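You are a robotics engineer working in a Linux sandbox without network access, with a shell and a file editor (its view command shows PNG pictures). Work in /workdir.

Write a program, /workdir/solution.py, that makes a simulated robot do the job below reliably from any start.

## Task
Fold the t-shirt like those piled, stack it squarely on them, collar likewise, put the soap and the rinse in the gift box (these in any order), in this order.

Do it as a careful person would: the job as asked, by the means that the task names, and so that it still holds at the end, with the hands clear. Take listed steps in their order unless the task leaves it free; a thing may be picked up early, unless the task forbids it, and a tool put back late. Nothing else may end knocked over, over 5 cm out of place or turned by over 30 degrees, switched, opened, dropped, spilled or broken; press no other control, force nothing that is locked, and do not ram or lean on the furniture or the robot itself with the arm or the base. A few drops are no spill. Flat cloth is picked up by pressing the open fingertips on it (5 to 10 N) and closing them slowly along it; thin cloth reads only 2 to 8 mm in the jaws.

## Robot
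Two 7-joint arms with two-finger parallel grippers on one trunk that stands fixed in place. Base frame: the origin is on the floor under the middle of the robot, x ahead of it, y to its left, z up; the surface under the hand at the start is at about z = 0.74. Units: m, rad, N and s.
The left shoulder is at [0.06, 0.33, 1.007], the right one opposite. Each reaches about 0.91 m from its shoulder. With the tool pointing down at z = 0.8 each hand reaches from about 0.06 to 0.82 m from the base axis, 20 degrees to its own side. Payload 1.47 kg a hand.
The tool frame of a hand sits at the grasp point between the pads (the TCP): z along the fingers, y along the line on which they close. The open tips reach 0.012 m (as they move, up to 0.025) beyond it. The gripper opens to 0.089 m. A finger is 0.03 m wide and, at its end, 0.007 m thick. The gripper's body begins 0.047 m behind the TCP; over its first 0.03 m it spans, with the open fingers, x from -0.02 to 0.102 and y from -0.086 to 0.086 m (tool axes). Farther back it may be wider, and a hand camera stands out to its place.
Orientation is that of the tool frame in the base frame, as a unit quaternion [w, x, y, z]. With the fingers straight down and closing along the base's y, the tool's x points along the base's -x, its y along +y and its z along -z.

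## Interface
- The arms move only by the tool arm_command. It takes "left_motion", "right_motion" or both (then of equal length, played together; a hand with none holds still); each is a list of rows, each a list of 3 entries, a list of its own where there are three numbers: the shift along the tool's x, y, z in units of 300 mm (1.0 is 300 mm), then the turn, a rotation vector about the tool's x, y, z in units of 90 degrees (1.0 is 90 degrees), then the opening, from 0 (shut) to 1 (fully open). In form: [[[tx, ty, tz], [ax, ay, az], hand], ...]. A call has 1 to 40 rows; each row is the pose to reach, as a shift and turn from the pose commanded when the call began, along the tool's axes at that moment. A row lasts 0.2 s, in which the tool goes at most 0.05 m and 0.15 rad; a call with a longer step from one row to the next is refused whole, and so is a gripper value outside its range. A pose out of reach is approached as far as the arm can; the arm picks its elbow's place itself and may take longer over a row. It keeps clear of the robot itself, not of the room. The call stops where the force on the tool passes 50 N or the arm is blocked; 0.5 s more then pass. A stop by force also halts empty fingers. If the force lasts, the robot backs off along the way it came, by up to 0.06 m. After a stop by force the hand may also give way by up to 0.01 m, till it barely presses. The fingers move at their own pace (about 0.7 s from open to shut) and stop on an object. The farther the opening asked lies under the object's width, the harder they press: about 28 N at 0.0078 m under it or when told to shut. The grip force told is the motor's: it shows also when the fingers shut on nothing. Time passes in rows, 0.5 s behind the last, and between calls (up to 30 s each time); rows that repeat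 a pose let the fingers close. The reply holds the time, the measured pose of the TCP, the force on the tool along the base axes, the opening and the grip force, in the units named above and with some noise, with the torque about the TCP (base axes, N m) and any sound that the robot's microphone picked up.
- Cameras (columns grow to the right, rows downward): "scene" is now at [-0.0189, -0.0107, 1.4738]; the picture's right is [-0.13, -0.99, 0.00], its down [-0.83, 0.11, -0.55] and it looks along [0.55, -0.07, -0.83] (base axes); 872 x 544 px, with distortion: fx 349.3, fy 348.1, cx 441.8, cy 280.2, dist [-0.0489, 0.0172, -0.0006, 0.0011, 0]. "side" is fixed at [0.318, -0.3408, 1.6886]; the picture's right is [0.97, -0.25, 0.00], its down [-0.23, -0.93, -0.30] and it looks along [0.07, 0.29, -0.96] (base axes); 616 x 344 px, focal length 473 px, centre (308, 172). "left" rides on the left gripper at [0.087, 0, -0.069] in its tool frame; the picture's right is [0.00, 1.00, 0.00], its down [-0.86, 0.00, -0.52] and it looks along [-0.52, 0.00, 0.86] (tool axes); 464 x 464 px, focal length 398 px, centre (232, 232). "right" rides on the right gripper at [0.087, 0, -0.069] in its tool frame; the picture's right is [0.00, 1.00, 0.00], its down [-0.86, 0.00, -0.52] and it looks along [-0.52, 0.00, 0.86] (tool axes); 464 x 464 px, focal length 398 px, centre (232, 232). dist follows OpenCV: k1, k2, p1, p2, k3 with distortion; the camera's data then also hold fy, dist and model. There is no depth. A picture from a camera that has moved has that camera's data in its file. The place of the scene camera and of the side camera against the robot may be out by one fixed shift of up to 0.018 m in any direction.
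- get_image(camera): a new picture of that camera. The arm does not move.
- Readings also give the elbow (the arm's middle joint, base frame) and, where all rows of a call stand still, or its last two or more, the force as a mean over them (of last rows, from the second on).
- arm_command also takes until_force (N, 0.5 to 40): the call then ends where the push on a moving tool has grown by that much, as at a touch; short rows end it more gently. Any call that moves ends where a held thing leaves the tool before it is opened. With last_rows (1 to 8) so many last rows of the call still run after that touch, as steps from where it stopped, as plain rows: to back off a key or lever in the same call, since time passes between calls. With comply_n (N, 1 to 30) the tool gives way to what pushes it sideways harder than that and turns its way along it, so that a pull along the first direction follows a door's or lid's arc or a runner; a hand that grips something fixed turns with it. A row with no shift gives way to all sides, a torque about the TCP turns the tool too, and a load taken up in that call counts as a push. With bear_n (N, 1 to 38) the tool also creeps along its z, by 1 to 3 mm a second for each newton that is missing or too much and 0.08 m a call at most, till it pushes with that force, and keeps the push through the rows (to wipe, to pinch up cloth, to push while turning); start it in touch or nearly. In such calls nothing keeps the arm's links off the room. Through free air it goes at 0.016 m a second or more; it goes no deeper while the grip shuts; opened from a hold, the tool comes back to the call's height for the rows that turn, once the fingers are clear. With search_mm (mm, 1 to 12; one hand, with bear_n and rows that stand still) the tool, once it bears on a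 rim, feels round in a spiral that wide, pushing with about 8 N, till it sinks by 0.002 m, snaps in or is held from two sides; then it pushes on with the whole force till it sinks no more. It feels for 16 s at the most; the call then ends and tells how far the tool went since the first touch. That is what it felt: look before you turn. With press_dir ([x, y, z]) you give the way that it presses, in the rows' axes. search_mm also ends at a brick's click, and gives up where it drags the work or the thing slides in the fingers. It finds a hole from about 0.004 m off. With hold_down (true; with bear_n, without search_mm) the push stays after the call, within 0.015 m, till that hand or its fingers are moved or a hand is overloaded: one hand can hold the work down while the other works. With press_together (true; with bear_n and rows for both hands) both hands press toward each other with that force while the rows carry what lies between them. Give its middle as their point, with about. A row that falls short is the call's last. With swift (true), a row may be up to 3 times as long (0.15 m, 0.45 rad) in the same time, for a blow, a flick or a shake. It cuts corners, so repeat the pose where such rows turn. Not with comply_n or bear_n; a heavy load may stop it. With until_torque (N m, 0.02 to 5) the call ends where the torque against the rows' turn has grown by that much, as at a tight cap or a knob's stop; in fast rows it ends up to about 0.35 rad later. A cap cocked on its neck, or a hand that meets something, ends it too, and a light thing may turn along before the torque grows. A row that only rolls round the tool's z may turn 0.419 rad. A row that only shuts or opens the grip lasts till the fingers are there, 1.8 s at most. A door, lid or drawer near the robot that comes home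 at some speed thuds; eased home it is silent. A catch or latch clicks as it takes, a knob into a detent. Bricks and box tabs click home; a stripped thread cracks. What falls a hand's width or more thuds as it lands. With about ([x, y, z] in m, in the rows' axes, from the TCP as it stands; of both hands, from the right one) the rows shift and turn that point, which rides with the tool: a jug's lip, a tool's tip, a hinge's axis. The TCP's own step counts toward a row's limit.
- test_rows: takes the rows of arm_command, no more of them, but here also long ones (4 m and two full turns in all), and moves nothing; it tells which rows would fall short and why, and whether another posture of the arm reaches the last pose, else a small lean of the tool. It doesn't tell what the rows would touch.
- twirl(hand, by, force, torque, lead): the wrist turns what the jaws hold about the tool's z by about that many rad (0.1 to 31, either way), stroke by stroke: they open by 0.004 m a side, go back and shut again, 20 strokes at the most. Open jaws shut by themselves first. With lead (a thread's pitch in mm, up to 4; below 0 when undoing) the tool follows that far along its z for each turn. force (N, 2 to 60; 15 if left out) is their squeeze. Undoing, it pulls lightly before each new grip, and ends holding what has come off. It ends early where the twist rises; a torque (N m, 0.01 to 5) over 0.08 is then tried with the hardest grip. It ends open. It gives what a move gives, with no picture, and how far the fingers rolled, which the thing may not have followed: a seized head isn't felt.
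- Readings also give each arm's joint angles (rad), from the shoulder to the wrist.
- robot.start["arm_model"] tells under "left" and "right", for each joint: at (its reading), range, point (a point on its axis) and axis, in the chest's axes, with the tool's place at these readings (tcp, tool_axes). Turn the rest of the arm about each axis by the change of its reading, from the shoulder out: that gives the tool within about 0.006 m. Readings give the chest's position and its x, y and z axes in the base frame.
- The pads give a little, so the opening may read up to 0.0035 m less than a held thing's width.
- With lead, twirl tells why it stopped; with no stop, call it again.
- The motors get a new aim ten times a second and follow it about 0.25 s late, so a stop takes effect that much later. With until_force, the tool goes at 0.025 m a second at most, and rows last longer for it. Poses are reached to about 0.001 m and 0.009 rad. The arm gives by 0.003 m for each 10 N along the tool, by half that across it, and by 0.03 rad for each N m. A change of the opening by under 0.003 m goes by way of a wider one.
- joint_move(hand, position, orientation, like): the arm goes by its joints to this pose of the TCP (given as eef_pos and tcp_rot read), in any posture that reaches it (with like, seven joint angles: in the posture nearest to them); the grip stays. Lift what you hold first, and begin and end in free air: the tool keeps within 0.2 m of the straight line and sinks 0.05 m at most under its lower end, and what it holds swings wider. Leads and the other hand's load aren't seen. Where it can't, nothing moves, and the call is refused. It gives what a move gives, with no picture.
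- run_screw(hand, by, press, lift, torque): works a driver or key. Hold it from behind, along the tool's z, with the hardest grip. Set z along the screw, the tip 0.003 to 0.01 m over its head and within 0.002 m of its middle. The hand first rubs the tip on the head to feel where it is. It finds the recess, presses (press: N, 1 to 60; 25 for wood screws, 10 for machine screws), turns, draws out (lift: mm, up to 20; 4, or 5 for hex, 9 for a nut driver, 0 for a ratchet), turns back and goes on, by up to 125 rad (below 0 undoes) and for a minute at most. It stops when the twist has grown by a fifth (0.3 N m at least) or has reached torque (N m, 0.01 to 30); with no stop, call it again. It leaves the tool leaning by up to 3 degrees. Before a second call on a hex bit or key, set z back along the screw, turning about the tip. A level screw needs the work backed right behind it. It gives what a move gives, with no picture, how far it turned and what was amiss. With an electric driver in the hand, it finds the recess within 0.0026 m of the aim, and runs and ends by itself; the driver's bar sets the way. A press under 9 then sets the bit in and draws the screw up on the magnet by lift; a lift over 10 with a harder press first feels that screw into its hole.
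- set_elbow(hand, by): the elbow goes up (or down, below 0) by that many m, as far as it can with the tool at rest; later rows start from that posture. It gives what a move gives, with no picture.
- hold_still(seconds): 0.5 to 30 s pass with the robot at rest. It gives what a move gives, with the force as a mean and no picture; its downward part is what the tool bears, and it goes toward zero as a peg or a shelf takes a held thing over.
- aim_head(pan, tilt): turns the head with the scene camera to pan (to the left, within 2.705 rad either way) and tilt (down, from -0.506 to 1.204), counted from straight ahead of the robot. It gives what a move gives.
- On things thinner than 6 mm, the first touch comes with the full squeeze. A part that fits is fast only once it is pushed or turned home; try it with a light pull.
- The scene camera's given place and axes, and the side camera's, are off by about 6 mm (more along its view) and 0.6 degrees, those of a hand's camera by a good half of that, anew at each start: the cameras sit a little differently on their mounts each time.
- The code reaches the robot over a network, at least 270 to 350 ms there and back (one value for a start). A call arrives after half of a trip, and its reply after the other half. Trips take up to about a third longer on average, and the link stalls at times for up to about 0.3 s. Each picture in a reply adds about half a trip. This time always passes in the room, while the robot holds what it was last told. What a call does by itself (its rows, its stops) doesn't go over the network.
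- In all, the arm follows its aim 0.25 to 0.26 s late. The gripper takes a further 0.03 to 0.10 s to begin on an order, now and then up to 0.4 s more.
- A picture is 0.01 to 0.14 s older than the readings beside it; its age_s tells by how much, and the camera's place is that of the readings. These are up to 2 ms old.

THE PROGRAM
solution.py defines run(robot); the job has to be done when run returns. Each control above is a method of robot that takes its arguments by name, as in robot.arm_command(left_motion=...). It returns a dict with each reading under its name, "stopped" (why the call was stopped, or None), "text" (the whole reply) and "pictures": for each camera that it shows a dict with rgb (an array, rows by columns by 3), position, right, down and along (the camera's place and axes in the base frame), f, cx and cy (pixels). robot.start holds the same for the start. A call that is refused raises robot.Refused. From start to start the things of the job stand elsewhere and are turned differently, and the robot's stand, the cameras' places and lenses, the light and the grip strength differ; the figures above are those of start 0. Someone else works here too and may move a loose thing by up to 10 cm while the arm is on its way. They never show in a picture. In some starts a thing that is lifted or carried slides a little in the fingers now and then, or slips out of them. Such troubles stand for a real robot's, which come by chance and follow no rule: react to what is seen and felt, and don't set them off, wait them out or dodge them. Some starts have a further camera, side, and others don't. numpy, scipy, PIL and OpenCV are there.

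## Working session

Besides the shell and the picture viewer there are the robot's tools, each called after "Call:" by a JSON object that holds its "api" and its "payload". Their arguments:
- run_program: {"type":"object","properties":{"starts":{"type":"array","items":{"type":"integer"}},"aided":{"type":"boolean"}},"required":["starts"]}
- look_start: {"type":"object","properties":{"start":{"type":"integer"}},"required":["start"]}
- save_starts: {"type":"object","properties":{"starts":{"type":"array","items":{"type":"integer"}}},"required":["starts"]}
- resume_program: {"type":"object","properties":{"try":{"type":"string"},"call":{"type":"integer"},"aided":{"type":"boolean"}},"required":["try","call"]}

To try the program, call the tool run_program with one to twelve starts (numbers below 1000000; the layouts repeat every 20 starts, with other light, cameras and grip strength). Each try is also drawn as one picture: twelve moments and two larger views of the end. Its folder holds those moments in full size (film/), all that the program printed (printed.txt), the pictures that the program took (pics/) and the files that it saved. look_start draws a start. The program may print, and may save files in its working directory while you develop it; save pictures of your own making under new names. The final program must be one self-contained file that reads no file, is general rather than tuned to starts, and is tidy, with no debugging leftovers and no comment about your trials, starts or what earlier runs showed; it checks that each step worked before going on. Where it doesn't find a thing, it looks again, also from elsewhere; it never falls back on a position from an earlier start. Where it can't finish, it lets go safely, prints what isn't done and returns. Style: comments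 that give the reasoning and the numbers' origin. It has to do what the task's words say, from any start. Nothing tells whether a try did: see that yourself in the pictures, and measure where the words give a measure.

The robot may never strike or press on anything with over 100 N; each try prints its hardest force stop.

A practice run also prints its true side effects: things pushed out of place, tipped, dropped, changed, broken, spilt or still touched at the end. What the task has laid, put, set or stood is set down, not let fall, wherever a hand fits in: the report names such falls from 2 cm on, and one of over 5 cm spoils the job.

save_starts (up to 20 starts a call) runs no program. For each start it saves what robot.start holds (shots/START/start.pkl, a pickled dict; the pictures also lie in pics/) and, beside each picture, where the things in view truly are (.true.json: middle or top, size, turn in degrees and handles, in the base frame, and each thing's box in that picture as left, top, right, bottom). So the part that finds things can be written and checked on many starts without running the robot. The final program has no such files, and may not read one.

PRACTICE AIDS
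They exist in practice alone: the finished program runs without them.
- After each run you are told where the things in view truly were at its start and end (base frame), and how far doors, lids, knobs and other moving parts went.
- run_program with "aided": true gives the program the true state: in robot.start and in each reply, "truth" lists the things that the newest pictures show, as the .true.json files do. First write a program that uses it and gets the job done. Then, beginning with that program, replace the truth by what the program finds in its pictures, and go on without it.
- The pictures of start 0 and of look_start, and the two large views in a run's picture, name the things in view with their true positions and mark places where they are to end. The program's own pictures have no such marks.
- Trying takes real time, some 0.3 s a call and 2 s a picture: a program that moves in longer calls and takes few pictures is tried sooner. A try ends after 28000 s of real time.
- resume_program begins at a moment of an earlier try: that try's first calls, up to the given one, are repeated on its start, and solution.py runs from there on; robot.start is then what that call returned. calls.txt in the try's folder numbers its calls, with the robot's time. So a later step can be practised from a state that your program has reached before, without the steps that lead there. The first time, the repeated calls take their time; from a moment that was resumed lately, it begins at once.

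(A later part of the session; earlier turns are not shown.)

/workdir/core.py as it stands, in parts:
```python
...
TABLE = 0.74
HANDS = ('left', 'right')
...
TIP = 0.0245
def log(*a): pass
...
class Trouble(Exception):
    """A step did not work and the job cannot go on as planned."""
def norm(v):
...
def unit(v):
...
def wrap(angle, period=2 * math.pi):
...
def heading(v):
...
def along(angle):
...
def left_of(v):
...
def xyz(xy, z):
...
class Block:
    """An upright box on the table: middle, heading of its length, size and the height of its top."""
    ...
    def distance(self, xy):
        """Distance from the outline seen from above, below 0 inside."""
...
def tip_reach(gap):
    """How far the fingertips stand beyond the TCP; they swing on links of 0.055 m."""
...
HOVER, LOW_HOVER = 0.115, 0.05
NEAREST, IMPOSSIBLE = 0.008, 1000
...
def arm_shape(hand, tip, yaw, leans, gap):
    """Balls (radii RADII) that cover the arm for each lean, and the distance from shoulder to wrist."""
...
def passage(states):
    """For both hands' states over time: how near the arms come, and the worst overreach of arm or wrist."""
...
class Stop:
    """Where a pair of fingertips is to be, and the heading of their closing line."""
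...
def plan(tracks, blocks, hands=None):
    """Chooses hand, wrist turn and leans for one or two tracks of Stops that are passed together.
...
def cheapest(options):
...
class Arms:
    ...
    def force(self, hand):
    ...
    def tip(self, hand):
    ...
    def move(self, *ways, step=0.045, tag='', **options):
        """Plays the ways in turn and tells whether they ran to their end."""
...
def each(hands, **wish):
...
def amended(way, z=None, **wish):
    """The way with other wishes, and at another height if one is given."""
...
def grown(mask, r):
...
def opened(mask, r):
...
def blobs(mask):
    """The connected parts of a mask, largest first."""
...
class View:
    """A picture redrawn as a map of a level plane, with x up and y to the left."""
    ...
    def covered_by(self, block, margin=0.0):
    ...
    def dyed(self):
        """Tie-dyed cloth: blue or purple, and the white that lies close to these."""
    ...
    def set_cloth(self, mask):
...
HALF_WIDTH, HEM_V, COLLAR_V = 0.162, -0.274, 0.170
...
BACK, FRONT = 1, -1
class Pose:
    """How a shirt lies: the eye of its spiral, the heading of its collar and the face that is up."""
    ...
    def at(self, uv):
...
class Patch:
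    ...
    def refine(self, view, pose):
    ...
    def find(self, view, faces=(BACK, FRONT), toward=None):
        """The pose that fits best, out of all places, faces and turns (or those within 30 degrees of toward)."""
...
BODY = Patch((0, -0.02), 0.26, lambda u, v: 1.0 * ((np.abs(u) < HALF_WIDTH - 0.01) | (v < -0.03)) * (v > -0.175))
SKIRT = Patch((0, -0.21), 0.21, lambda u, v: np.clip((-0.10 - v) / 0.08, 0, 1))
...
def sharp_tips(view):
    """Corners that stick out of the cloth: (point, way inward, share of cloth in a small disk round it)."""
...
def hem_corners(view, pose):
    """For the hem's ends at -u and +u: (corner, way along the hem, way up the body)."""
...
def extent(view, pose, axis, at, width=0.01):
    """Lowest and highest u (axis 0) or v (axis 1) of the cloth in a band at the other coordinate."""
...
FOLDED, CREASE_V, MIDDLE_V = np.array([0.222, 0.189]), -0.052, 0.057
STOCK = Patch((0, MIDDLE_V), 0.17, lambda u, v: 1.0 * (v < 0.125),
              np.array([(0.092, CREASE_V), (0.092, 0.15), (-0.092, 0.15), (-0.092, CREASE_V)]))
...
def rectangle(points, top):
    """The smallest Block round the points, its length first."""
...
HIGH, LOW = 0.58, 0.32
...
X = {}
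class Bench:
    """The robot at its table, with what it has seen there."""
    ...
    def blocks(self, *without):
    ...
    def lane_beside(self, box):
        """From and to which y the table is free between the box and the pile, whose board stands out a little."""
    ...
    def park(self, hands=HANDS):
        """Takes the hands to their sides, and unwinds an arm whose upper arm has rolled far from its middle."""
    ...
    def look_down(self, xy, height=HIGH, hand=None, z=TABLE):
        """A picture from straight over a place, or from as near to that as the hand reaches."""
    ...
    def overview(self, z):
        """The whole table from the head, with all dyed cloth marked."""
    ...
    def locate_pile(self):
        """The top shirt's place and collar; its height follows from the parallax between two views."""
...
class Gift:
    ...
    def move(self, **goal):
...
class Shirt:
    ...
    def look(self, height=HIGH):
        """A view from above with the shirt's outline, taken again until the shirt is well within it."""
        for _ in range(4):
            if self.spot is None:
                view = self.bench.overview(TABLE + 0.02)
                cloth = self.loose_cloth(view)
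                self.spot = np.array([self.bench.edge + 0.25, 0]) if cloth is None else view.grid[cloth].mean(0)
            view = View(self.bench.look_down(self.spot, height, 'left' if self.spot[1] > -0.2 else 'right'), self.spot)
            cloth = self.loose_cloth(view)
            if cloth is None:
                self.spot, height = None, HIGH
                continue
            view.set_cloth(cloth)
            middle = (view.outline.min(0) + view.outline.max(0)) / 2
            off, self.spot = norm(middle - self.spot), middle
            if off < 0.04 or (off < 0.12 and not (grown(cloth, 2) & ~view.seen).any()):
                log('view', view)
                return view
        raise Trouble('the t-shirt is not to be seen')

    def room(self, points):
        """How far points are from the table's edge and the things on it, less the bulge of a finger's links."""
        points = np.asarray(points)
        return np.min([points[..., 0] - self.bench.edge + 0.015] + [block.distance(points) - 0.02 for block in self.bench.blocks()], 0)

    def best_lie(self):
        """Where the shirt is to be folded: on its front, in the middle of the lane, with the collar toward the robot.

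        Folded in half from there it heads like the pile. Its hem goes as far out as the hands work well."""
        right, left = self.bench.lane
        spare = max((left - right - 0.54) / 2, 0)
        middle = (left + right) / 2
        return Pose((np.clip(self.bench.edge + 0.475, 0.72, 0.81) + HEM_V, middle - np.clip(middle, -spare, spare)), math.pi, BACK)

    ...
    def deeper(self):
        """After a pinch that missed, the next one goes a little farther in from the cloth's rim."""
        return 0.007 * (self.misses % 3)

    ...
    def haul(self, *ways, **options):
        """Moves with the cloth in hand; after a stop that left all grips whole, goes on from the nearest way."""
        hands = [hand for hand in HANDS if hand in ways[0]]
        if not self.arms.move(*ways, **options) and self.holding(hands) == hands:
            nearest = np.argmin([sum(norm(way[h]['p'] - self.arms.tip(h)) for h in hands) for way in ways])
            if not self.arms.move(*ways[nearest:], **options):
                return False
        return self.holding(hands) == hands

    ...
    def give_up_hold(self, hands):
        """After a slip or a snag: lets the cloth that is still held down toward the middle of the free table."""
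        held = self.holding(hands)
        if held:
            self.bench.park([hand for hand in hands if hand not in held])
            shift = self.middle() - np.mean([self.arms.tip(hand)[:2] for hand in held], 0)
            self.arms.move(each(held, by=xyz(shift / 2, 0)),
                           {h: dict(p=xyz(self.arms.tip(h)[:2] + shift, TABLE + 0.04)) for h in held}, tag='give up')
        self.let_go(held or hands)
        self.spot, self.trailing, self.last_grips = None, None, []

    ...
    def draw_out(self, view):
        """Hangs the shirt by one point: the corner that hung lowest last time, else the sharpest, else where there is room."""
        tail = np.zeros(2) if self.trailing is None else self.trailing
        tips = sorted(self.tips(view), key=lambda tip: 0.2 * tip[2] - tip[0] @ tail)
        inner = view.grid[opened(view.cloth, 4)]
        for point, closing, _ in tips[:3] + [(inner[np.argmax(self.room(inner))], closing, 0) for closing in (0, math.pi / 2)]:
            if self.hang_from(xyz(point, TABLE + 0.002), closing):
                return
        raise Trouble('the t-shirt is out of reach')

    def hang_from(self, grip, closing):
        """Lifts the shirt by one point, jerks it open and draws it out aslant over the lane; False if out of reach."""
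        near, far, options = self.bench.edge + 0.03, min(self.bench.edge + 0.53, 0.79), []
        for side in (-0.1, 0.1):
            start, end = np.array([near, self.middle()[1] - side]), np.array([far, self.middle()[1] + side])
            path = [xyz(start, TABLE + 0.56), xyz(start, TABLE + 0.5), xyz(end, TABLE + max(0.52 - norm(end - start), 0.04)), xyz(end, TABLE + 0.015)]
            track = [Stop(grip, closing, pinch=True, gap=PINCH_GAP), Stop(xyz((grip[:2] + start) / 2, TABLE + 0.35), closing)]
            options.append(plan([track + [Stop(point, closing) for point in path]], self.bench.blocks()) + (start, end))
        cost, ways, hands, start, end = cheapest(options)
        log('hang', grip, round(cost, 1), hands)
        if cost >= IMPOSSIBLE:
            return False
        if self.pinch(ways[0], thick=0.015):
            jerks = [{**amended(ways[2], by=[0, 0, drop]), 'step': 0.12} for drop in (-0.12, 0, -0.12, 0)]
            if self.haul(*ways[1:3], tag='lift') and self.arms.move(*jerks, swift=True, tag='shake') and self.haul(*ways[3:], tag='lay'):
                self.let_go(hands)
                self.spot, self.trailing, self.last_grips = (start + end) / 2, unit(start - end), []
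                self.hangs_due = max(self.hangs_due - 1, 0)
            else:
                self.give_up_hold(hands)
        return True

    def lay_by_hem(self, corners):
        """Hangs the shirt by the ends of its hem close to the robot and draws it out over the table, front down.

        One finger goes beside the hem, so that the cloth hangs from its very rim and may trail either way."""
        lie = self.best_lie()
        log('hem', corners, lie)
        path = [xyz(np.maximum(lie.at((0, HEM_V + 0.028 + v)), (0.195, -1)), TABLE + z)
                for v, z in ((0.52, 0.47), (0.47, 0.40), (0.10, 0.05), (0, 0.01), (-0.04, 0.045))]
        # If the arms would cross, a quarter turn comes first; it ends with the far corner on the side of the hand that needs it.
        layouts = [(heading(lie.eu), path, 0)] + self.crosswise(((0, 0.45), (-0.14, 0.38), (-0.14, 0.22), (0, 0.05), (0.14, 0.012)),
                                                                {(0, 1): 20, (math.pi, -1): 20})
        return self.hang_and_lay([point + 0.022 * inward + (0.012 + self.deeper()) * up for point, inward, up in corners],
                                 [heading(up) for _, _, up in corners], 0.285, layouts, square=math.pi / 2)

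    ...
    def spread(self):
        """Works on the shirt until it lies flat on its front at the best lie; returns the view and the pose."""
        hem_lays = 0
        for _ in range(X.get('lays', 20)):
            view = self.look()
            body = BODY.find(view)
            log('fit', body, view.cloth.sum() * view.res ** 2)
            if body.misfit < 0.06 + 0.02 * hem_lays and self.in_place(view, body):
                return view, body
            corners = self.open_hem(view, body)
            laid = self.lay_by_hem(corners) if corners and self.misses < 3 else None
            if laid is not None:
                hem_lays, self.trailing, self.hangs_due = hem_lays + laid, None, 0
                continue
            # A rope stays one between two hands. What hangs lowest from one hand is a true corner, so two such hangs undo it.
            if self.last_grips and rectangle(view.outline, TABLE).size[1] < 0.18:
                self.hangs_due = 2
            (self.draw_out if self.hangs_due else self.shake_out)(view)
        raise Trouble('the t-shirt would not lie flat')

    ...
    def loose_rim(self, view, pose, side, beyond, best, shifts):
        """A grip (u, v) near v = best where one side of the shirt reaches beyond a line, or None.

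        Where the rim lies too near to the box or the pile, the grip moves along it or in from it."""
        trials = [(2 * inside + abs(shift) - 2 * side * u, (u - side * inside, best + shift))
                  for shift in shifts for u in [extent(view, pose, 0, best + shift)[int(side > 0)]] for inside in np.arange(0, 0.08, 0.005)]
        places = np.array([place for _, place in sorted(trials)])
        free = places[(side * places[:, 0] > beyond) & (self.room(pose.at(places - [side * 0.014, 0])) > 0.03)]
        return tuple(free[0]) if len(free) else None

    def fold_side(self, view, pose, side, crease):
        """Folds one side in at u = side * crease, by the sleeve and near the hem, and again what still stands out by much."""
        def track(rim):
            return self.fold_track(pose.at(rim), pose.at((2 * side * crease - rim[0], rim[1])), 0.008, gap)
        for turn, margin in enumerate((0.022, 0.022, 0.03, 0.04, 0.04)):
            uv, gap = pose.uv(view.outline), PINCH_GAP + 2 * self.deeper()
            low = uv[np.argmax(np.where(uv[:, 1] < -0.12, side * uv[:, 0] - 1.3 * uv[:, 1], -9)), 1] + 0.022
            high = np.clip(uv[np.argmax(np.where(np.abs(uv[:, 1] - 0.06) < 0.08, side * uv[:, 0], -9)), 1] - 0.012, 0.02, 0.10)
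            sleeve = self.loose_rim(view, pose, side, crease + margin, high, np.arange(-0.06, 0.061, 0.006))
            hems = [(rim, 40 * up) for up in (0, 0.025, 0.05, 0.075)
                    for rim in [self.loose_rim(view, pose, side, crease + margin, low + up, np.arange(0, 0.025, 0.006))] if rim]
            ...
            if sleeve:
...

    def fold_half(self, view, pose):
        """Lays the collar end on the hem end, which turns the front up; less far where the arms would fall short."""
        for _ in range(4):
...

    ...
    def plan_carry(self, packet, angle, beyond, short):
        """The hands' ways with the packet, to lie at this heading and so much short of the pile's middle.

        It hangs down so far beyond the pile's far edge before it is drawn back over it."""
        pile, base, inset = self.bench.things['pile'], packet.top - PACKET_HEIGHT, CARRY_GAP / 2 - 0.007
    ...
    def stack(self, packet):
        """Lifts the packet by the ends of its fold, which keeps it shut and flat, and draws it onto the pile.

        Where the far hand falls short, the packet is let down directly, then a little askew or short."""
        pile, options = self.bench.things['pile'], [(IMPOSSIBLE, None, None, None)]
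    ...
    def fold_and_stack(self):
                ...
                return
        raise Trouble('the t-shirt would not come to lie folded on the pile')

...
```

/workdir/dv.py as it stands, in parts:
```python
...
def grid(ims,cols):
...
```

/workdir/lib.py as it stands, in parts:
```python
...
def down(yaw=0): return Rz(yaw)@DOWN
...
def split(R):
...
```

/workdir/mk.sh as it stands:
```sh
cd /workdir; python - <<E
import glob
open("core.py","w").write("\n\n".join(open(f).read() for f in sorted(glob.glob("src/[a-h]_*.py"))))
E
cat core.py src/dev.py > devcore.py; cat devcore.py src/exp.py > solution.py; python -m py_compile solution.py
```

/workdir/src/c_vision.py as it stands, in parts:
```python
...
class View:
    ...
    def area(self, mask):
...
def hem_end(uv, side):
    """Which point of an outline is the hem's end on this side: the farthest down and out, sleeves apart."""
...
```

```bash
cd /workdir && cat > src/g_shirt.py <<'E'
# ---------------------------------------------------------------- handling the shirt

# Openings before a pinch: a wider one gathers more cloth, so the thicker the layers, the wider it is.
PINCH_GAP, CARRY_GAP, HALVING_GAP = 0.04, 0.05, 0.056
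# Two hands on the packet: each finger (0.03 m wide) stays 0.01 m inside its side.
GRIP_SPACING = 0.136
# The folded shirt is a little lower than a piled one (0.021) where the fingers press on it.
PACKET_HEIGHT = 0.018


class Shirt:
    def __init__(self, bench):
        self.bench, self.arms = bench, bench.arms
        # Where the cloth is expected, where the hands last left it, and the way in which it trailed behind them.
        self.spot, self.last_grips, self.trailing = None, [], None
        # The packet's middle and heading against its print.
        self.print_offset = None
        self.misses = self.hangs_due = 0

    # ---- seeing

    def loose_cloth(self, view):
        """The largest piece of dyed cloth beside the pile, or None. Even in a heap the shirt covers over 0.02 m^2."""
        things = self.bench.things
        mask = view.dyed() & ~view.covered_by(things['pile'], 0.01) & ~view.covered_by(things['rinse'])
        parts = blobs(opened(mask & (view.grid[..., 0] > self.bench.near_edge - 0.05), 1))
        return parts[0] if parts and view.area(parts[0]) > 0.013 else None

    def look(self, height=HIGH):
        """A view from above with the shirt's outline, taken again until the shirt is well within it."""
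        for _ in range(4):
            if self.spot is None:
                view = self.bench.overview(TABLE + 0.02)
                cloth = self.loose_cloth(view)
                self.spot = self.middle() if cloth is None else view.grid[cloth].mean(0)
            view = View(self.bench.look_down(self.spot, height, 'left' if self.spot[1] > -0.2 else 'right'), self.spot)
            cloth = self.loose_cloth(view)
            if cloth is None:
                self.spot, height = None, HIGH
                continue
            view.set_cloth(cloth)
            middle = (view.outline.min(0) + view.outline.max(0)) / 2
            off, self.spot = norm(middle - self.spot), middle
            if off < 0.04 or (off < 0.12 and not (grown(cloth, 2) & ~view.seen).any()):
                return view
        raise Trouble('the t-shirt is not to be seen')

    def on_table(self):
        self.spot = None
        return self.loose_cloth(self.bench.overview(TABLE + 0.02)) is not None

    def room(self, points):
        """How far points are from the table's edge and the things on it, less the bulge of a finger's links."""
        points = np.asarray(points)
        return np.min([points[..., 0] - self.bench.near_edge + 0.015]
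                      + [block.distance(points) - 0.02 for block in self.bench.blocks()], 0)

    def can_grip(self, point, room):
        """Whether a pinch here has this much room, and does not close across the rim of the gifts' board."""
        return self.room(point) > room and abs(self.bench.board.distance(point)) > 0.03

    def best_lie(self):
        """Where the shirt is to be folded: on its front, in the middle of the lane, with the collar toward the robot.

        Folded in half from there it heads like the pile. It is 0.444 m long, and its hem goes no farther out than the
        hands reach. What a lane has over 0.54 m serves to bring it nearer to the middle between the arms."""
        right, left = self.bench.lane
        middle, spare = (left + right) / 2, max((left - right - 0.54) / 2, 0)
        hem = np.clip(self.bench.near_edge + 0.475, 0.72, 0.81)
        return Pose((hem + HEM_V, middle - np.clip(middle, -spare, spare)), math.pi, BACK)

    def middle(self):
        return np.array([self.bench.near_edge + 0.24, self.best_lie().origin[1]])

    def work_zone(self):
        """The table that the shirt sweeps as it is laid out."""
        return Block(self.best_lie().at((0, -0.04)), 0, (0.58, 0.47), TABLE)

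    # ---- gripping

    def deeper(self):
        """After a pinch that missed, the next one goes a little farther in from the cloth's rim."""
        return 0.007 * (self.misses % 3)

    def holding(self, hands):
        """The hands with cloth in them: a single layer reads 0.002 m, the whole packet about 0.01."""
        return [hand for hand in hands if 0.001 < self.arms.gap(hand) < 0.025]

    def pinch(self, way, gap=PINCH_GAP, thick=0.004, force=6):
        """Presses the open fingertips on cloth of this thickness at the way's points and closes them; lets go if that fails."""
        hands = list(way)
        floor = max(goal['p'][2] for goal in way.values()) - (TIP - tip_reach(gap))
        self.misses += 1
        self.bench.park()
        if not self.bench.travel(amended(way, z=floor + LOW_HOVER, gap=gap)):
            return False
        self.arms.move(each(hands, z=floor + thick + 0.005), until_force=5)
        above = max(self.arms.tip(hand)[2] for hand in hands) - floor
        # A touch much higher up is on something else. Bearing down covers about 0.005 m a row.
        if above < thick + 0.03:
            press = {**each(hands), 'rows': 2 + math.ceil(max(above, 0) / 0.005)}
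            if self.arms.move(press, each(hands, gap=0), bear_n=force) and self.holding(hands) == hands:
                self.misses = 0
                return True
        self.let_go(hands, gap)
        return False

    def haul(self, *ways, **options):
        """Moves with the cloth in hand; after a stop that left all grips whole, goes on from the nearest way."""
        hands = [hand for hand in HANDS if hand in ways[0]]
        if not self.arms.move(*ways, **options) and self.holding(hands) == hands:
            nearest = np.argmin([self.distance_to(way) for way in ways])
            if not self.arms.move(*ways[nearest:], **options):
                return False
        return self.holding(hands) == hands

    def distance_to(self, way):
        return sum(norm(way[hand]['p'] - self.arms.tip(hand)) for hand in HANDS if hand in way)

    def let_go(self, hands, gap=PINCH_GAP):
        self.arms.move(each(hands, gap=gap), each(hands, by=[0, 0, 0.035]))

    def sweep_off(self, way):
        """Lets go of a rim and leaves for the way's goals, outward first: that smooths the cloth instead of plucking it up."""
        outward = {h: dict(by=xyz(0.6 * (goal['p'] - self.arms.tip(h)), 0.004), lean=goal['lean']) for h, goal in way.items()}
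        self.arms.move(each(way, gap=0.028), outward, way)

    def give_up_hold(self, hands):
        """After a slip or a snag: lets the cloth that is still held down toward the middle of the free table."""
        held = self.holding(hands)
        if held:
            self.bench.park([hand for hand in hands if hand not in held])
            shift = self.middle() - np.mean([self.arms.tip(hand)[:2] for hand in held], 0)
            self.arms.move(each(held, by=xyz(shift / 2, 0)),
                           {hand: dict(p=xyz(self.arms.tip(hand)[:2] + shift, TABLE + 0.04)) for hand in held})
        self.let_go(held or hands)
        self.spot, self.trailing, self.last_grips = None, None, []

    # ---- spreading

    def hanging_tracks(self, grips, closings, slack, span, goal, path, square):
        """Both hands' Stops for hang_and_lay: the pinch, four on the way up, and the rest of the path."""
        middle, line, apart = grips.mean(0), heading(grips[1] - grips[0]), norm(grips[1] - grips[0])
        turn, tracks = wrap(goal - line), []
        for side, grip, start in zip((-0.5, 0.5), grips, closings):
            end = start + turn + (wrap(line + math.pi / 2 - start, math.pi) if square else 0)
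            track = [Stop(xyz(grip, TABLE + 0.002), start, pinch=True, gap=PINCH_GAP), Stop(xyz(grip, TABLE + 0.1), start)]
            # The hands rise before they have turned far, so that the cloth does not sweep the table.
            for s, rise in ((0.3, 0.6), (0.65, 0.95), (1, 1)):
                place = middle + s * (path[0][:2] - middle) + side * (apart + s * (slack - apart)) * along(line + s * turn)
                track.append(Stop(xyz(place, TABLE + rise * (path[0][2] - TABLE)), start + s * (end - start)))
            tracks.append(track + [Stop(point + xyz(side * span * along(goal), 0), end) for point in path[1:]])
        return tracks

    def hang_and_lay(self, grips, closings, span, layouts, square=False):
        """Picks the cloth up at two points, pulls it taut (to the span at most) and lays it out; None if out of reach.

        A layout is (heading of the line from the first grip to the second, path of their middle, extra cost). The path
        begins where the cloth hangs and ends where the hands have left it. If square, the jaws turn square to that line."""
        grips = np.array(grips)
        slack, best = min(norm(grips[1] - grips[0]), span - 0.03), (IMPOSSIBLE,)
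        for goal, path, extra in sorted(layouts, key=lambda layout: layout[2]):
            if extra <= best[0]:
                cost, ways, hands = plan(self.hanging_tracks(grips, closings, slack, span, goal, path, square), self.bench.blocks())
                best = cheapest([best, (cost + extra, ways, hands, goal, path)])
        if best[0] >= IMPOSSIBLE:
            return None
        _, ways, hands, goal, path = best
        self.last_grips, self.trailing = list(grips), None
        if not self.pinch(ways[0]):
            return False
        outward = dict(zip(hands, (xyz(-along(goal), 0), xyz(along(goal), 0))))
        if self.haul(*ways[1:5]):
            self.arms.move({hand: dict(by=outward[hand] * (span + 0.02 - slack) / 2) for hand in hands}, until_force=2)
            # The hands stop a little late, so they give 0.008 m back.
            reached = min((self.arms.tip(hands[1]) - self.arms.tip(hands[0])) @ outward[hands[1]] - 0.008, span)
            rest = [{h: {**way[h], 'p': way[h]['p'] + outward[h] * (reached - span) / 2} for h in hands} for way in ways[5:]]
            if len(self.holding(hands)) == 2 and self.haul(*rest[:-1]):
                self.last_grips, self.trailing = [self.arms.tip(hand)[:2] for hand in hands], unit((path[0] - path[-1])[:2])
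                self.spot = path[-2][:2] + 0.18 * self.trailing
                self.sweep_off(rest[-1])
                return True
        self.give_up_hold(hands)
        return False

    def crosswise(self, path, extras):
        """Layouts across the lane. The path holds (y from the middle, height); extras maps (heading, side) to a cost."""
        limit, path = np.ptp(self.bench.lane) / 2 - 0.035, path + ((path[-1][0], 0.045),)
        return [(goal, [xyz(self.middle() + [ahead, side * min(y, limit)], TABLE + z) for y, z in path], extra + 10 * abs(ahead))
                for (goal, side), extra in extras.items() for ahead in (0, -0.025, 0.05)]

    def tips(self, view):
        """Grips half a finger's width inside the cloth's corners that a hand can get at: (point, closing line, bluntness)."""
        grips = [(point + (0.015 + self.deeper()) * inward, heading(left_of(inward)), blunt)
                 for point, inward, blunt in sharp_tips(view)]
        return [grip for grip in grips if self.can_grip(grip[0], 0.025)]

    def shake_out(self, view):
        """Hangs the shirt by two of its corners and lays it across the lane, to bring the hem to light."""
        def merit(pair):
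            (a, _, blunt_a), (b, _, blunt_b) = pair
            if not self.last_grips:
                return norm(a - b) - 0.5 * (blunt_a + blunt_b)
            # Once the shirt is drawn out, neighbouring corners open it; opposite ones only make a rope of it.
            sideways = (view.outline - a) @ left_of(unit(b - a))
            again = all(norm(np.array(self.last_grips) - point).min() < 0.06 for point in (a, b))
            return min(norm(a - b), 0.3) - 0.5 * (blunt_a + blunt_b) - 1.5 * min(sideways.max(), -sideways.min()) - 0.15 * again

        # Two grippers side by side need 0.11 m. The hands come down more slowly than they advance, which draws the cloth out.
        pairs = [pair for pair in itertools.combinations(self.tips(view), 2) if norm(pair[0][0] - pair[1][0]) > 0.11]
        layouts = self.crosswise(((-0.18, 0.33), (-0.1, 0.29), (0.18, 0.12), (0.15, 0.012)),
                                 dict.fromkeys(itertools.product((0, math.pi), (-1, 1)), 0))
        for pair in sorted(pairs, key=merit, reverse=True)[:4]:
            grips, closings, _ = zip(*pair)
            if self.hang_and_lay(grips, closings, 2 * HALF_WIDTH, layouts) is not None:
                return
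        self.draw_out(view)

    def draw_out(self, view):
        """Hangs the shirt by one point: the corner that hung lowest last time, else the sharpest, else where there is room."""
        tail = np.zeros(2) if self.trailing is None else self.trailing
        tips = sorted(self.tips(view), key=lambda tip: 0.2 * tip[2] - tip[0] @ tail)
        inner = view.grid[opened(view.cloth, 4)]
        for point, closing, _ in tips[:3] + [(inner[np.argmax(self.room(inner))], closing, 0) for closing in (0, math.pi / 2)]:
            if self.hang_from(xyz(point, TABLE + 0.002), closing):
                return
        raise Trouble('the t-shirt is out of reach')

    def hang_from(self, grip, closing):
        """Lifts the shirt by one point, jerks it open and draws it out aslant over the lane; False if out of reach.

        From a corner it hangs down by its diagonal, about 0.52 m."""
        near, far, options = self.bench.near_edge + 0.03, min(self.bench.near_edge + 0.53, 0.79), []
        for side in (-0.1, 0.1):
            start, end = np.array([near, self.middle()[1] - side]), np.array([far, self.middle()[1] + side])
            path = (((grip[:2] + start) / 2, 0.35), (start, 0.56), (start, 0.5), (end, max(0.52 - norm(end - start), 0.04)), (end, 0.015))
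            track = [Stop(grip, closing, pinch=True, gap=PINCH_GAP)] + [Stop(xyz(xy, TABLE + z), closing) for xy, z in path]
            options.append(plan([track], self.bench.blocks()) + (start, end))
        cost, ways, hands, start, end = cheapest(options)
        if cost >= IMPOSSIBLE:
            return False
        if self.pinch(ways[0], thick=0.015):
            jerks = [{**amended(ways[2], by=[0, 0, drop]), 'step': 0.12} for drop in (-0.12, 0, -0.12, 0)]
            if self.haul(*ways[1:3]) and self.arms.move(*jerks, swift=True) and self.haul(*ways[3:]):
                self.let_go(hands)
                self.spot, self.trailing, self.last_grips = (start + end) / 2, unit(start - end), []
                self.hangs_due = max(self.hangs_due - 1, 0)
            else:
                self.give_up_hold(hands)
        return True

    def lay_by_hem(self, corners):
        """Hangs the shirt by the ends of its hem close to the robot and draws it out over the table, front down.

        One finger goes beside the hem, so that the cloth hangs from its very rim and may trail either way. The path
        starts a shirt's length up and back; the grips, 0.022 m in from the corners, are 0.285 m apart when taut."""
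        lie = self.best_lie()
        path = [xyz(lie.at((0, HEM_V + 0.028 + v)), TABLE + z)
                for v, z in ((0.52, 0.47), (0.47, 0.40), (0.10, 0.05), (0, 0.01), (-0.04, 0.045))]
        for point in path:
            # Any nearer, the hands would be at the robot's own trunk.
            point[0] = max(point[0], 0.195)
        # If the arms would cross, a quarter turn comes first; it ends with the far corner on the side of the hand that needs it.
        quarter_turns = self.crosswise(((0, 0.45), (-0.14, 0.38), (-0.14, 0.22), (0, 0.05), (0.14, 0.012)),
                                       {(0, 1): 20, (math.pi, -1): 20})
        return self.hang_and_lay([point + 0.022 * inward + (0.012 + self.deeper()) * up for point, inward, up in corners],
                                 [heading(up) for _, _, up in corners], 0.285, [(heading(lie.eu), path, 0)] + quarter_turns, True)

    def open_hem(self, view, body):
        """The hem's corners, if the lower part of the shirt lies open enough to tell them and they are a hem's width apart."""
        guesses = [(SKIRT.refine(view, body), 0.3)] if body.misfit < 0.3 else []
        guesses.append((SKIRT.find(view), 0.22))
        if self.trailing is not None:
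            # What trailed behind the hands is most likely the hem, so a poorer match will do there.
            guesses.append((SKIRT.find(view, toward=heading(-self.trailing)), 0.32))
        for pose, limit in guesses:
            corners = hem_corners(view, pose)
            if (pose.misfit < limit and 0.22 < norm(corners[0][0] - corners[1][0]) < 0.37
                    and all(self.can_grip(point + 0.025 * inward + 0.012 * up, 0.022) for point, inward, up in corners)):
                return corners
        return None

    def ready(self, view, body, hem_lays):
        """Whether the shirt lies smooth and at the best lie, with both sleeves out where they can be gripped.

        Each lay by the hem that did not bring this about lowers the demands. A hem turned up a little does no harm."""
        lie, hem = self.best_lie(), np.array([extent(view, body, 1, u)[0] for u in (-0.11, 0, 0.11)])
        off = lie.uv(body.at((0, hem[1]))) - (0, HEM_V)
        return (body.face == BACK and body.misfit < 0.04 + 0.02 * hem_lays and hem.max() < -0.19
                and abs(wrap(body.angle - lie.angle)) < 0.3 and np.abs(off).max() < 0.055
                and body.at((0, COLLAR_V))[0] > self.bench.near_edge - 0.02
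                and all(self.sleeve_grip(view, body, side, 0.19 - 0.02 * hem_lays) for side in (-1, 1)))

    def spread(self):
        """Works on the shirt until it is ready to be folded; returns the view and the pose."""
        hem_lays = 0
        for _ in range(20):
            view = self.look()
            body = BODY.find(view)
            if self.ready(view, body, hem_lays):
                return view, body
            corners = self.open_hem(view, body)
            laid = self.lay_by_hem(corners) if corners and self.misses < 3 else None
            if laid is not None:
                hem_lays, self.trailing, self.hangs_due = hem_lays + laid, None, 0
                continue
            # A rope stays one between two hands. What hangs lowest from one hand is a true corner, so two such hangs undo it.
            if self.last_grips and rectangle(view.outline, TABLE).size[1] < 0.18:
                self.hangs_due = 2
            (self.draw_out if self.hangs_due else self.shake_out)(view)
        raise Trouble('the t-shirt would not lie flat')

    # ---- folding

    @staticmethod
    def fold_track(edge, end, land, gap):
        """The Stops that take the cloth's rim at edge, with one finger 0.006 m beside it, and lay it on the point end.

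        There the cloth lies land high. The hand is tilted so that the finger beside the cloth reaches the table."""
        way, inset = unit(end - edge), gap / 2 - 0.006
        travel = max(norm(end - edge) - 2 * inset - 0.002, 0.045)
        start, closing = edge + inset * way, heading(way)
        track = [Stop(xyz(start, TABLE + 0.002), closing, pinch=True, gap=gap, tilt=0.045)]
        for angle in np.linspace(0, math.pi, 6)[1:]:
            # An arc flatter than a half circle keeps the cloth slack, so that the part on the table is not dragged.
            s = ((1 - math.cos(angle)) / 2 + angle / math.pi) / 2
            height = 0.004 + land * s + 0.39 * math.sin(angle) * travel
            track.append(Stop(xyz(start + s * travel * way, TABLE + height), closing))
        return track + [Stop(track[-1].point + xyz(0.04 * way, 0.033), closing, gap=0.028)]

    def fold_over(self, choices, gap, thick, force):
        """Makes the cheapest of the folds (tracks, extra cost); the caller looks at what came of it."""
        best = (IMPOSSIBLE, None, None)
        for tracks, extra in sorted(choices, key=lambda choice: choice[1]):
            if extra < best[0]:
                cost, ways, hands = plan(tracks, self.bench.blocks())
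                best = cheapest([best, (cost + extra, ways, hands)])
        _, ways, hands = best
        if not (ways and self.pinch(ways[0], gap, thick, force)):
            return
        if self.haul(*ways[1:-1]):
            self.sweep_off(ways[-1])
        else:
            # After a slip the other hand goes to the nearer end of its arc.
            self.arms.move(min(amended(ways[0], z=TABLE + 0.012), ways[-2], key=self.distance_to))
            self.let_go(hands)

    def rim_grip(self, view, pose, side, beyond, best, shifts):
        """A grip (u, v) near v = best where one side of the shirt reaches beyond a line, or None.

        Where the rim lies too near to the box or the pile, the grip moves along it or in from it."""
        rims = [(extent(view, pose, 0, best + shift)[int(side > 0)], shift) for shift in shifts]
        places = np.array([place for _, place in sorted((2 * inside + abs(shift) - 2 * side * u, (u - side * inside, best + shift))
                                                        for u, shift in rims for inside in np.arange(0, 0.08, 0.005))])
        free = places[(side * places[:, 0] > beyond) & (self.room(pose.at(places - [side * 0.014, 0])) > 0.03)]
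        return tuple(free[0]) if len(free) else None

    def sleeve_grip(self, view, pose, side, beyond):
        """A grip just below the point of the sleeve, which lies at v = 0.068 when flat."""
        uv = pose.uv(view.outline)
        point = uv[np.argmax(np.where(np.abs(uv[:, 1] - 0.06) < 0.08, side * uv[:, 0], -np.inf))]
        return self.rim_grip(view, pose, side, beyond, np.clip(point[1] - 0.012, 0.02, 0.10), np.arange(-0.06, 0.061, 0.006))

    def fold_side(self, view, pose, side, crease):
        """Folds one side in at u = side * crease, by the sleeve and near the hem, and again what still stands out by much."""
        def track(rim):
            return self.fold_track(pose.at(rim), pose.at((2 * side * crease - rim[0], rim[1])), 0.008, gap)

        # A flap under 0.022 m is narrower than what a pinch gathers.
        for turn, margin in enumerate((0.022, 0.022, 0.03, 0.04, 0.04)):
            uv, gap = pose.uv(view.outline), PINCH_GAP + 2 * self.deeper()
            low = uv[hem_end(uv, side), 1] + 0.022
            # The hem's end is at the limit of reach, so grips farther up are on offer at a cost.
            hems = [(rim, 40 * up) for up in (0, 0.025, 0.05, 0.075)
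                    for rim in [self.rim_grip(view, pose, side, crease + margin, low + up, np.arange(0, 0.025, 0.006))] if rim]
            sleeve = self.sleeve_grip(view, pose, side, crease + margin)
            # Where both hands do not fit, the hem goes first, since that leaves the sleeve lying flat for its own grip.
            choices = [([track(hem)], (30 if turn else 15) + extra) for hem, extra in hems]
            if sleeve:
                choices += [([track(sleeve)], 20)] + [([track(hem), track(sleeve)], extra) for hem, extra in hems]
            if not choices:
                break
            self.fold_over(choices, gap, 0.004, 6)
            view = self.look()
        return view

    def fold_half(self, view, pose):
        """Lays the collar end on the hem end, which turns the front up; less far where the arms would fall short."""
        for _ in range(4):
            across = np.median([extent(view, pose, 0, v) for v in (0.04, 0.08, 0.11)], 0)
            # The stiff collar (0.1 m wide) slips from a pinch, so the hands grip beside it.
            middle, best = across.mean(), np.clip(np.ptp(across) - 0.045, 0.124, 0.15)
            target = np.median([extent(view, pose, 0, v).mean() for v in (-0.2, -0.16, -0.12)])
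            hem, neck = extent(view, pose, 1, middle, 0.07)
            # Midway between the folded and the open length.
            if neck - hem < 0.32:
                break
            # The top layer gets the length of the piled shirts, or more if the hem would show otherwise.
            mirror, gap, choices = min(2 * (neck - FOLDED[0]), hem + neck), HALVING_GAP + 2 * self.deeper(), []
            for short, spacing in itertools.product((0, 0.015, 0.03, 0.05), (best, GRIP_SPACING)):
                shoulders = [(middle + u, extent(view, pose, 1, middle + u, 0.003)[1]) for u in (-spacing / 2, spacing / 2)]
                choices.append(([self.fold_track(pose.at((u, v)), pose.at((u - middle + target, mirror - v + short)), 0.014, gap)
                                 for u, v in shoulders], 150 * short + 1.5 * (spacing != best)))
            self.fold_over(choices, gap, 0.009, 8)
            self.spot = pose.at((0, -0.13))
            view = self.look(0.5)
        return view

    def fold(self, leeway):
        """Folds the sides in and the shirt in half; returns the packet, or None if it is not like the piled shirts."""
        def first_crease():
            return -np.median([extent(view, pose, 0, v)[0] for v in (-0.2, -0.12, -0.04, 0.04, 0.1)])

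        view, pose = self.spread()
        half = FOLDED[1] / 2
        view = self.fold_side(view, pose, -1, half)
        # The fold may have dragged the shirt; its open half tells where it lies now.
        shifted = OPEN_HALF.refine(view, pose)
        if shifted.misfit < 0.25:
            pose = shifted
        # The second crease makes up for the error of the first. Its sleeve may reach out past that one, and goes in again.
        view = self.fold_side(view, pose, 1, np.clip(FOLDED[1] - first_crease(), half - 0.015, half + 0.005))
        view = self.fold_side(view, pose, -1, max(first_crease(), half - 0.005))
        return self.packet(self.fold_half(view, pose), leeway)

    def packet(self, view, leeway):
        """The folded shirt as a Block headed toward its collar, if it is like the piled shirts.

        That is: their face, their size to within an eighth of their length, nothing hanging out, the print square."""
        face, outline = STOCK.find(view, (FRONT,)), rectangle(view.outline, TABLE + PACKET_HEIGHT)
        angle = face.angle + wrap(outline.angle - face.angle, math.pi / 2) / 2
        local = Pose(outline.centre, angle, FRONT)
        across = np.median([extent(view, local, 0, v) for v in np.linspace(-0.08, 0.06, 6)], 0)
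        ends = np.array([np.median([extent(view, local, 1, u)[0] for u in (-0.05, 0, 0.05)]), extent(view, local, 1, 0, 0.07)[1]])
        packet = Block(local.at((across.mean(), ends.mean())), angle, (np.ptp(ends), np.ptp(across)), outline.top)
        middle, skew = self.print_offset = face.uv(packet.centre), packet.angle - face.angle
        flaws = (face.misfit / 0.3, *np.abs(packet.size - FOLDED) / 0.028, packet.distance(view.outline).max() / 0.025,
                 abs(middle[0]) / 0.025, abs(skew) / 0.1)
        return packet if max(flaws) < leeway else None

    # ---- stacking

    def plan_carry(self, packet, angle, beyond, short):
        """The hands' ways with the packet, to lie at this heading and so much short of the pile's middle.

        It hangs down so far beyond the pile's far edge before it is drawn back over it."""
        pile, base, inset = self.bench.things['pile'], packet.top - PACKET_HEIGHT, CARRY_GAP / 2 - 0.007
        hang, turn = packet.size[0] - 2 * inset, wrap(angle - packet.angle)
        grip = packet.centre - along(packet.angle) * (packet.size[0] / 2 - inset)
        # The cloth that the pinch gathered spreads out again, 0.008 m less than it lay before.
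        goal = pile.centre - along(angle) * (packet.size[0] / 2 - 2 * inset + short - 0.008)
        # Up and down the hands follow arcs about the collar end, as (along, up) in units of the hanging length.
        rise = [xyz(grip + along(packet.angle) * hang * d, base + 0.002 + hang * h) for d, h in ((0, 0), (0.08, 0.3), (0.35, 0.8))]
        out = hang - 0.008 + beyond
        flight = [xyz(xy, pile.top + hang + 0.045)
                  for xy in np.linspace(grip + 0.6 * hang * along(packet.angle), goal + out * along(angle), 3)]
        arc = (((out / hang, 0.8), (0.65, 0.65), (0.25, 0.3), (0.08, 0.08)) if beyond else
               ((0.9, 0.97), (0.6, 0.78), (0.25, 0.42), (0.06, 0.1)))
        fall = [xyz(goal + along(angle) * hang * d, pile.top + 0.02 + hang * h) for d, h in (*arc, (0, 0.02), (-0.09, 0.17))]
        headings = packet.angle + turn * np.array([0, 0, 0, 0, 0.5] + [1] * 7)
        tracks = [[Stop(point + xyz(side * GRIP_SPACING * left_of(along(a)), 0), a) for point, a in zip(rise + flight + fall, headings)]
                  for side in (0.5, -0.5)]
        for track in tracks:
            # The tilt lifts the finger that is on the packet by about half its height.
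            track[0] = Stop(track[0].point, packet.angle, pinch=True, gap=CARRY_GAP, tilt=0.2)
        return plan(tracks, self.bench.blocks())

    def stack(self, packet):
        """Lifts the packet by the ends of its fold, which keeps it shut and flat, and draws it onto the pile.

        Where the far hand would fall short, the packet is let down directly, or else a little askew or short."""
        best = (IMPOSSIBLE, None, None)
        for (beyond, short, extra), skew in itertools.product(((0.03, 0, 0), (0, 0, 4), (0, 0.012, 9)), (0, -0.06, 0.06, -0.12, 0.12)):
            extra += 600 * skew ** 2
            if extra < best[0]:
                cost, ways, hands = self.plan_carry(packet, self.bench.things['pile'].angle + skew, beyond, short)
                best = cheapest([best, (cost + extra, ways, hands)])
        _, ways, hands = best
        if not (ways and self.pinch(ways[0], CARRY_GAP, PACKET_HEIGHT)):
            return False
        if self.haul(*ways[1:6]) and self.haul(*ways[6:-1], step=0.03):
            # The fold is lowered until it bears, but not pressed: the piled shirts slide easily on their board.
            if min(self.arms.force(hand)[2] for hand in hands) < 1.5:
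                self.arms.move(each(hands, by=[0, 0, -0.012]), step=0.002, until_force=1.5)
            self.arms.move(each(hands, gap=0.03), each(hands, by=[0, 0, 0.008]), ways[-1], step=0.02)
            return True
        self.give_up_hold(hands)
        return False

    def packet_on_pile(self, packet, leeway):
        """The packet as it lies on the pile, if it is still in shape. It has no outline there, so its print tells the place."""
        pile = self.bench.things['pile']
        z = pile.top + PACKET_HEIGHT - 0.005
        view = View(self.bench.look_down(pile.centre, 0.45, z=z), pile.centre, z=z)
        if not view.dyed().any():
            return None
        view.set_cloth(blobs(view.dyed())[0])
        face, (middle, skew) = STOCK.find(view, (FRONT,)), self.print_offset
        laid = Block(face.at(middle), face.angle + skew, packet.size, pile.top + PACKET_HEIGHT)
        stray = np.minimum(pile.distance(view.outline), laid.distance(view.outline)).max()
        return laid if max(face.misfit / 0.3, stray / 0.025) < leeway else None

    def stack_squarely(self, packet, leeway):
        """Stacks the packet, from the table or from where it lies askew, until it is within 0.03 m and 0.2 rad of the pile."""
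        pile = self.bench.locate_pile()
        for lenience in (1, 1.25, 1.5):
            laid = self.stack(packet) or packet.top > pile.top
            if self.on_table():
                packet = self.packet(self.look(0.5), leeway)
            else:
                packet = self.packet_on_pile(packet, leeway) if laid else None
                if packet and max(norm(packet.centre - pile.centre) / 0.03, abs(wrap(packet.angle - pile.angle)) / 0.2) < lenience:
                    return True
            if packet is None:
                break
        return False

    def fold_and_stack(self):
        """A fold or a stack that fails its check is shaken open and done again, with a milder check each time."""
        for leeway in (1, 1.25, 1.5, 2):
            if leeway > 1:
                pile, self.trailing, self.hangs_due = self.bench.things['pile'], None, 2
                if not self.on_table():
                    self.hang_from(xyz(pile.centre + 0.07 * pile.axes[0], pile.top), pile.angle)
            packet = self.fold(leeway)
            if packet and self.stack_squarely(packet, leeway):
                return
        raise Trouble('the t-shirt would not come to lie folded on the pile')
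E
cat > src/dev.py <<'E'
# ======== development wrappers (not part of the final program)
import os, sys, time, pickle, traceback, builtins
N = int(os.getcwd().split('start')[-1].split('_')[0]) if 'start' in os.getcwd() else 0
T0 = time.time(); NV = [0]; X = {}; LAST = {}
Block.__repr__ = lambda s: f'Block({np.round(s.centre,4).tolist()},{math.degrees(s.angle):.1f},{np.round(s.size,3).tolist()},{s.top:.3f})'
Pose.__repr__ = lambda s: f'Pose({np.round(s.origin,4).tolist()},{math.degrees(s.angle):.1f},{s.face},misfit {s.misfit:.3f})'
def P(*a):
    with open('log.txt', 'a') as f, np.printoptions(precision=3, suppress=True): builtins.print(*a, file=f)
def print(*a):
    builtins.print(*a); P('PRINT', *a, traceback.format_exc())
def after(owner, name):
    def deco(g):
        f = owner[name] if isinstance(owner, dict) else getattr(owner, name)
        def w(*a, **k):
            r = f(*a, **k); g(r, *a, **k); return r
        owner.__setitem__(name, w) if isinstance(owner, dict) else setattr(owner, name, w)
    return deco
def show(v):
    im = np.clip(v.rgb, 0, 255).astype(np.uint8).copy()
    cv2.imwrite(f'view{NV[0]:02d}.png', im[..., ::-1]); pickle.dump((v.cam, v.centre, v.z), open(f'view{NV[0]:02d}.pkl', 'wb')); P('view', NV[0], np.round(v.centre, 3)); NV[0] += 1
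    if time.time() - T0 > X.get('limit', 1e9): X['limit'] = 1e9; raise Trouble('dev time limit')
def report(view, pose, tag):
    P(tag, pose, '\n   u:', {v: np.round(extent(view, pose, 0, v) * 1000).tolist() for v in (-0.24, -0.18, -0.12, -0.06, 0, 0.06, 0.11)},
      '\n   v:', {u: np.round(extent(view, pose, 1, u) * 1000).tolist() for u in (-0.14, -0.07, 0, 0.07, 0.14)})
@after(Arms, 'move')
def _(r, s, *ways, **k):
    f = sys._getframe(2)
    while f.f_code.co_name in ('<genexpr>', 'haul', 'move', 'w'): f = f.f_back
    tag = {'let_go': 'release', 'give_up_hold': 'give up', 'pinch': 'pinch' if 'bear_n' in k else 'touch'}.get(f.f_code.co_name, f.f_code.co_name)
    L = s.reply
    def one(h):
        st = s.state[h]; e = arm_shape(h, st[:3], st[3], st[None, 4:6], 0.04)[0][0, -2]
        return f"{h[0]}:{np.round(st[:3],3).tolist()} y={st[3]:.2f} l={np.round(st[4:6],2).tolist()} g={s.gap(h):.4f} F={s.force(h).tolist()} e={norm(e-L[h+'_elbow']):.2f} E={L[h+'_elbow'][1]:.2f},{L[h+'_joint angles'][0]:.1f},{L[h+'_joint angles'][1]:.1f},{L[h+'_joint angles'][2]:.1f}"
    P(f"c={passage(LAST['rows'])[0]:.2f}[{time.time()-T0:5.0f}s t={L['t']:.1f}] {tag} {'STOP' if L['stopped'] else '' if r else 'SHORT'}", one('left'), one('right'))
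    for l in L['text'].split('\n'):
        if l and not any(l.startswith(k) for k in ('t:', 'left_', 'right_', 'chest', 'head pan', 'left joints', 'right joints', 'stops so far')): P('   >', l[:200])
@after(Arms, 'rows')
def _(r, *a, **k): LAST['rows'] = r
@after(Bench, 'locate')
def _(r, b, name): P('located', name, r)
@after(Bench, 'locate_pile')
def _(r, b): P('pile', r)
@after(Bench, 'survey')
def _(r, b): LAST['bench'] = b; P('survey', b.near_edge, b.things); P('board', b.right_edge, b.board)
@after(globals(), 'box_berth')
def _(r, b): P('berth', b.lane_beside(r), r)
@after(Gift, 'box_stays')
def _(r, *a): P('box stays', r)
@after(Gift, 'pick')
def _(r, g): P('picked', g.name, r)
@after(Shirt, 'look')
def _(r, *a): show(r)
@after(Shirt, 'ready')
def _(r, s, view, body, lays):
    P('fit', body, view.area(view.cloth), 'ready', r, lays, [np.round(s.sleeve_grip(view, body, side, 0) or 0, 3) for side in (-1, 1)] if body.misfit < 0.2 else '')
@after(Shirt, 'spread')
def _(r, s): report(*r, 'flat')
@after(Shirt, 'hang_and_lay')
def _(r, s, grips, *a): P('hem [' if len(a) == 4 else 'tips', np.array(grips).round(3).tolist(), r)
@after(Shirt, 'hang_from')
def _(r, s, grip, closing): P('hang', grip, r)
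@after(Shirt, 'sleeve_grip')
def _(r, s, view, pose, side, beyond):
    if r and sys._getframe(2).f_code.co_name == 'fold_side': P('rims', np.round(r, 3), round(beyond, 3))
@after(Shirt, 'fold_side')
def _(r, s, view, pose, side, crease):
    if r is not view: report(r, pose, 'side')
@after(Shirt, 'fold_half')
def _(r, s, view, pose): report(r, pose, 'half')
@after(STOCK, 'find')
def _(r, view, *a): LAST['face'] = r, view
_packet = Shirt.packet
@after(Shirt, 'packet')
def _(r, s, view, leeway):
    p = _packet(s, view, 1e9); P('packet', p, LAST['face'][0], 'stray', p.distance(view.outline).max()); P('face', s.print_offset, 'accepted', r is not None)
@after(Shirt, 'packet_on_pile')
def _(r, s, packet, leeway):
    face, view = LAST['face']; show(view); pile = s.bench.things['pile']; laid = Block(face.at(s.print_offset[0]), face.angle + s.print_offset[1], packet.size, pile.top)
    P('stacked', face, laid, 'off', (laid.centre - pile.centre) @ pile.axes.T, math.degrees(wrap(laid.angle - pile.angle)), 'stray', np.minimum(pile.distance(view.outline), laid.distance(view.outline)).max(), r is not None)
def restore(robot, src, upto='flat'):
    b = Bench(robot); B = lambda c, a, s, t: Block(c, math.radians(a), s, t)
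    for l in open(f'/workdir/runs/{src}_start{N}/log.txt'):
        if l.startswith(upto): break
        if l.startswith('survey'): b.near_edge = float(l.split()[1]); b.things = eval(l[l.index('{'):], dict(Block=B))
        if l.startswith('board'): b.right_edge = float(l.split()[1]); b.board = eval(l[l.index('Block'):], dict(Block=B))
        if l.startswith('located'): b.things[l[8:l.index(' Block')]] = eval(l[l.index('Block'):], dict(Block=B))
    b.lane = b.lane_beside(b.things['gift box'])
    s = Shirt(b); s.spot = s.best_lie().at((0, -0.05))
    return b, s
work = run
E
cat > src/exp.py <<'E'
def run(robot):
    X.update(limit=3600)
    work(robot)
E
sh mk.sh; wc core.py; awk 'length>132' core.py | wc -l; awk '{ if (length>m) m=length } END {print m}' core.py; python -m pyflakes core.py 2>&1 | head
```

```text
 1737 12398 94821 core.py
4
138
python3.13: No module named pyflakes
```

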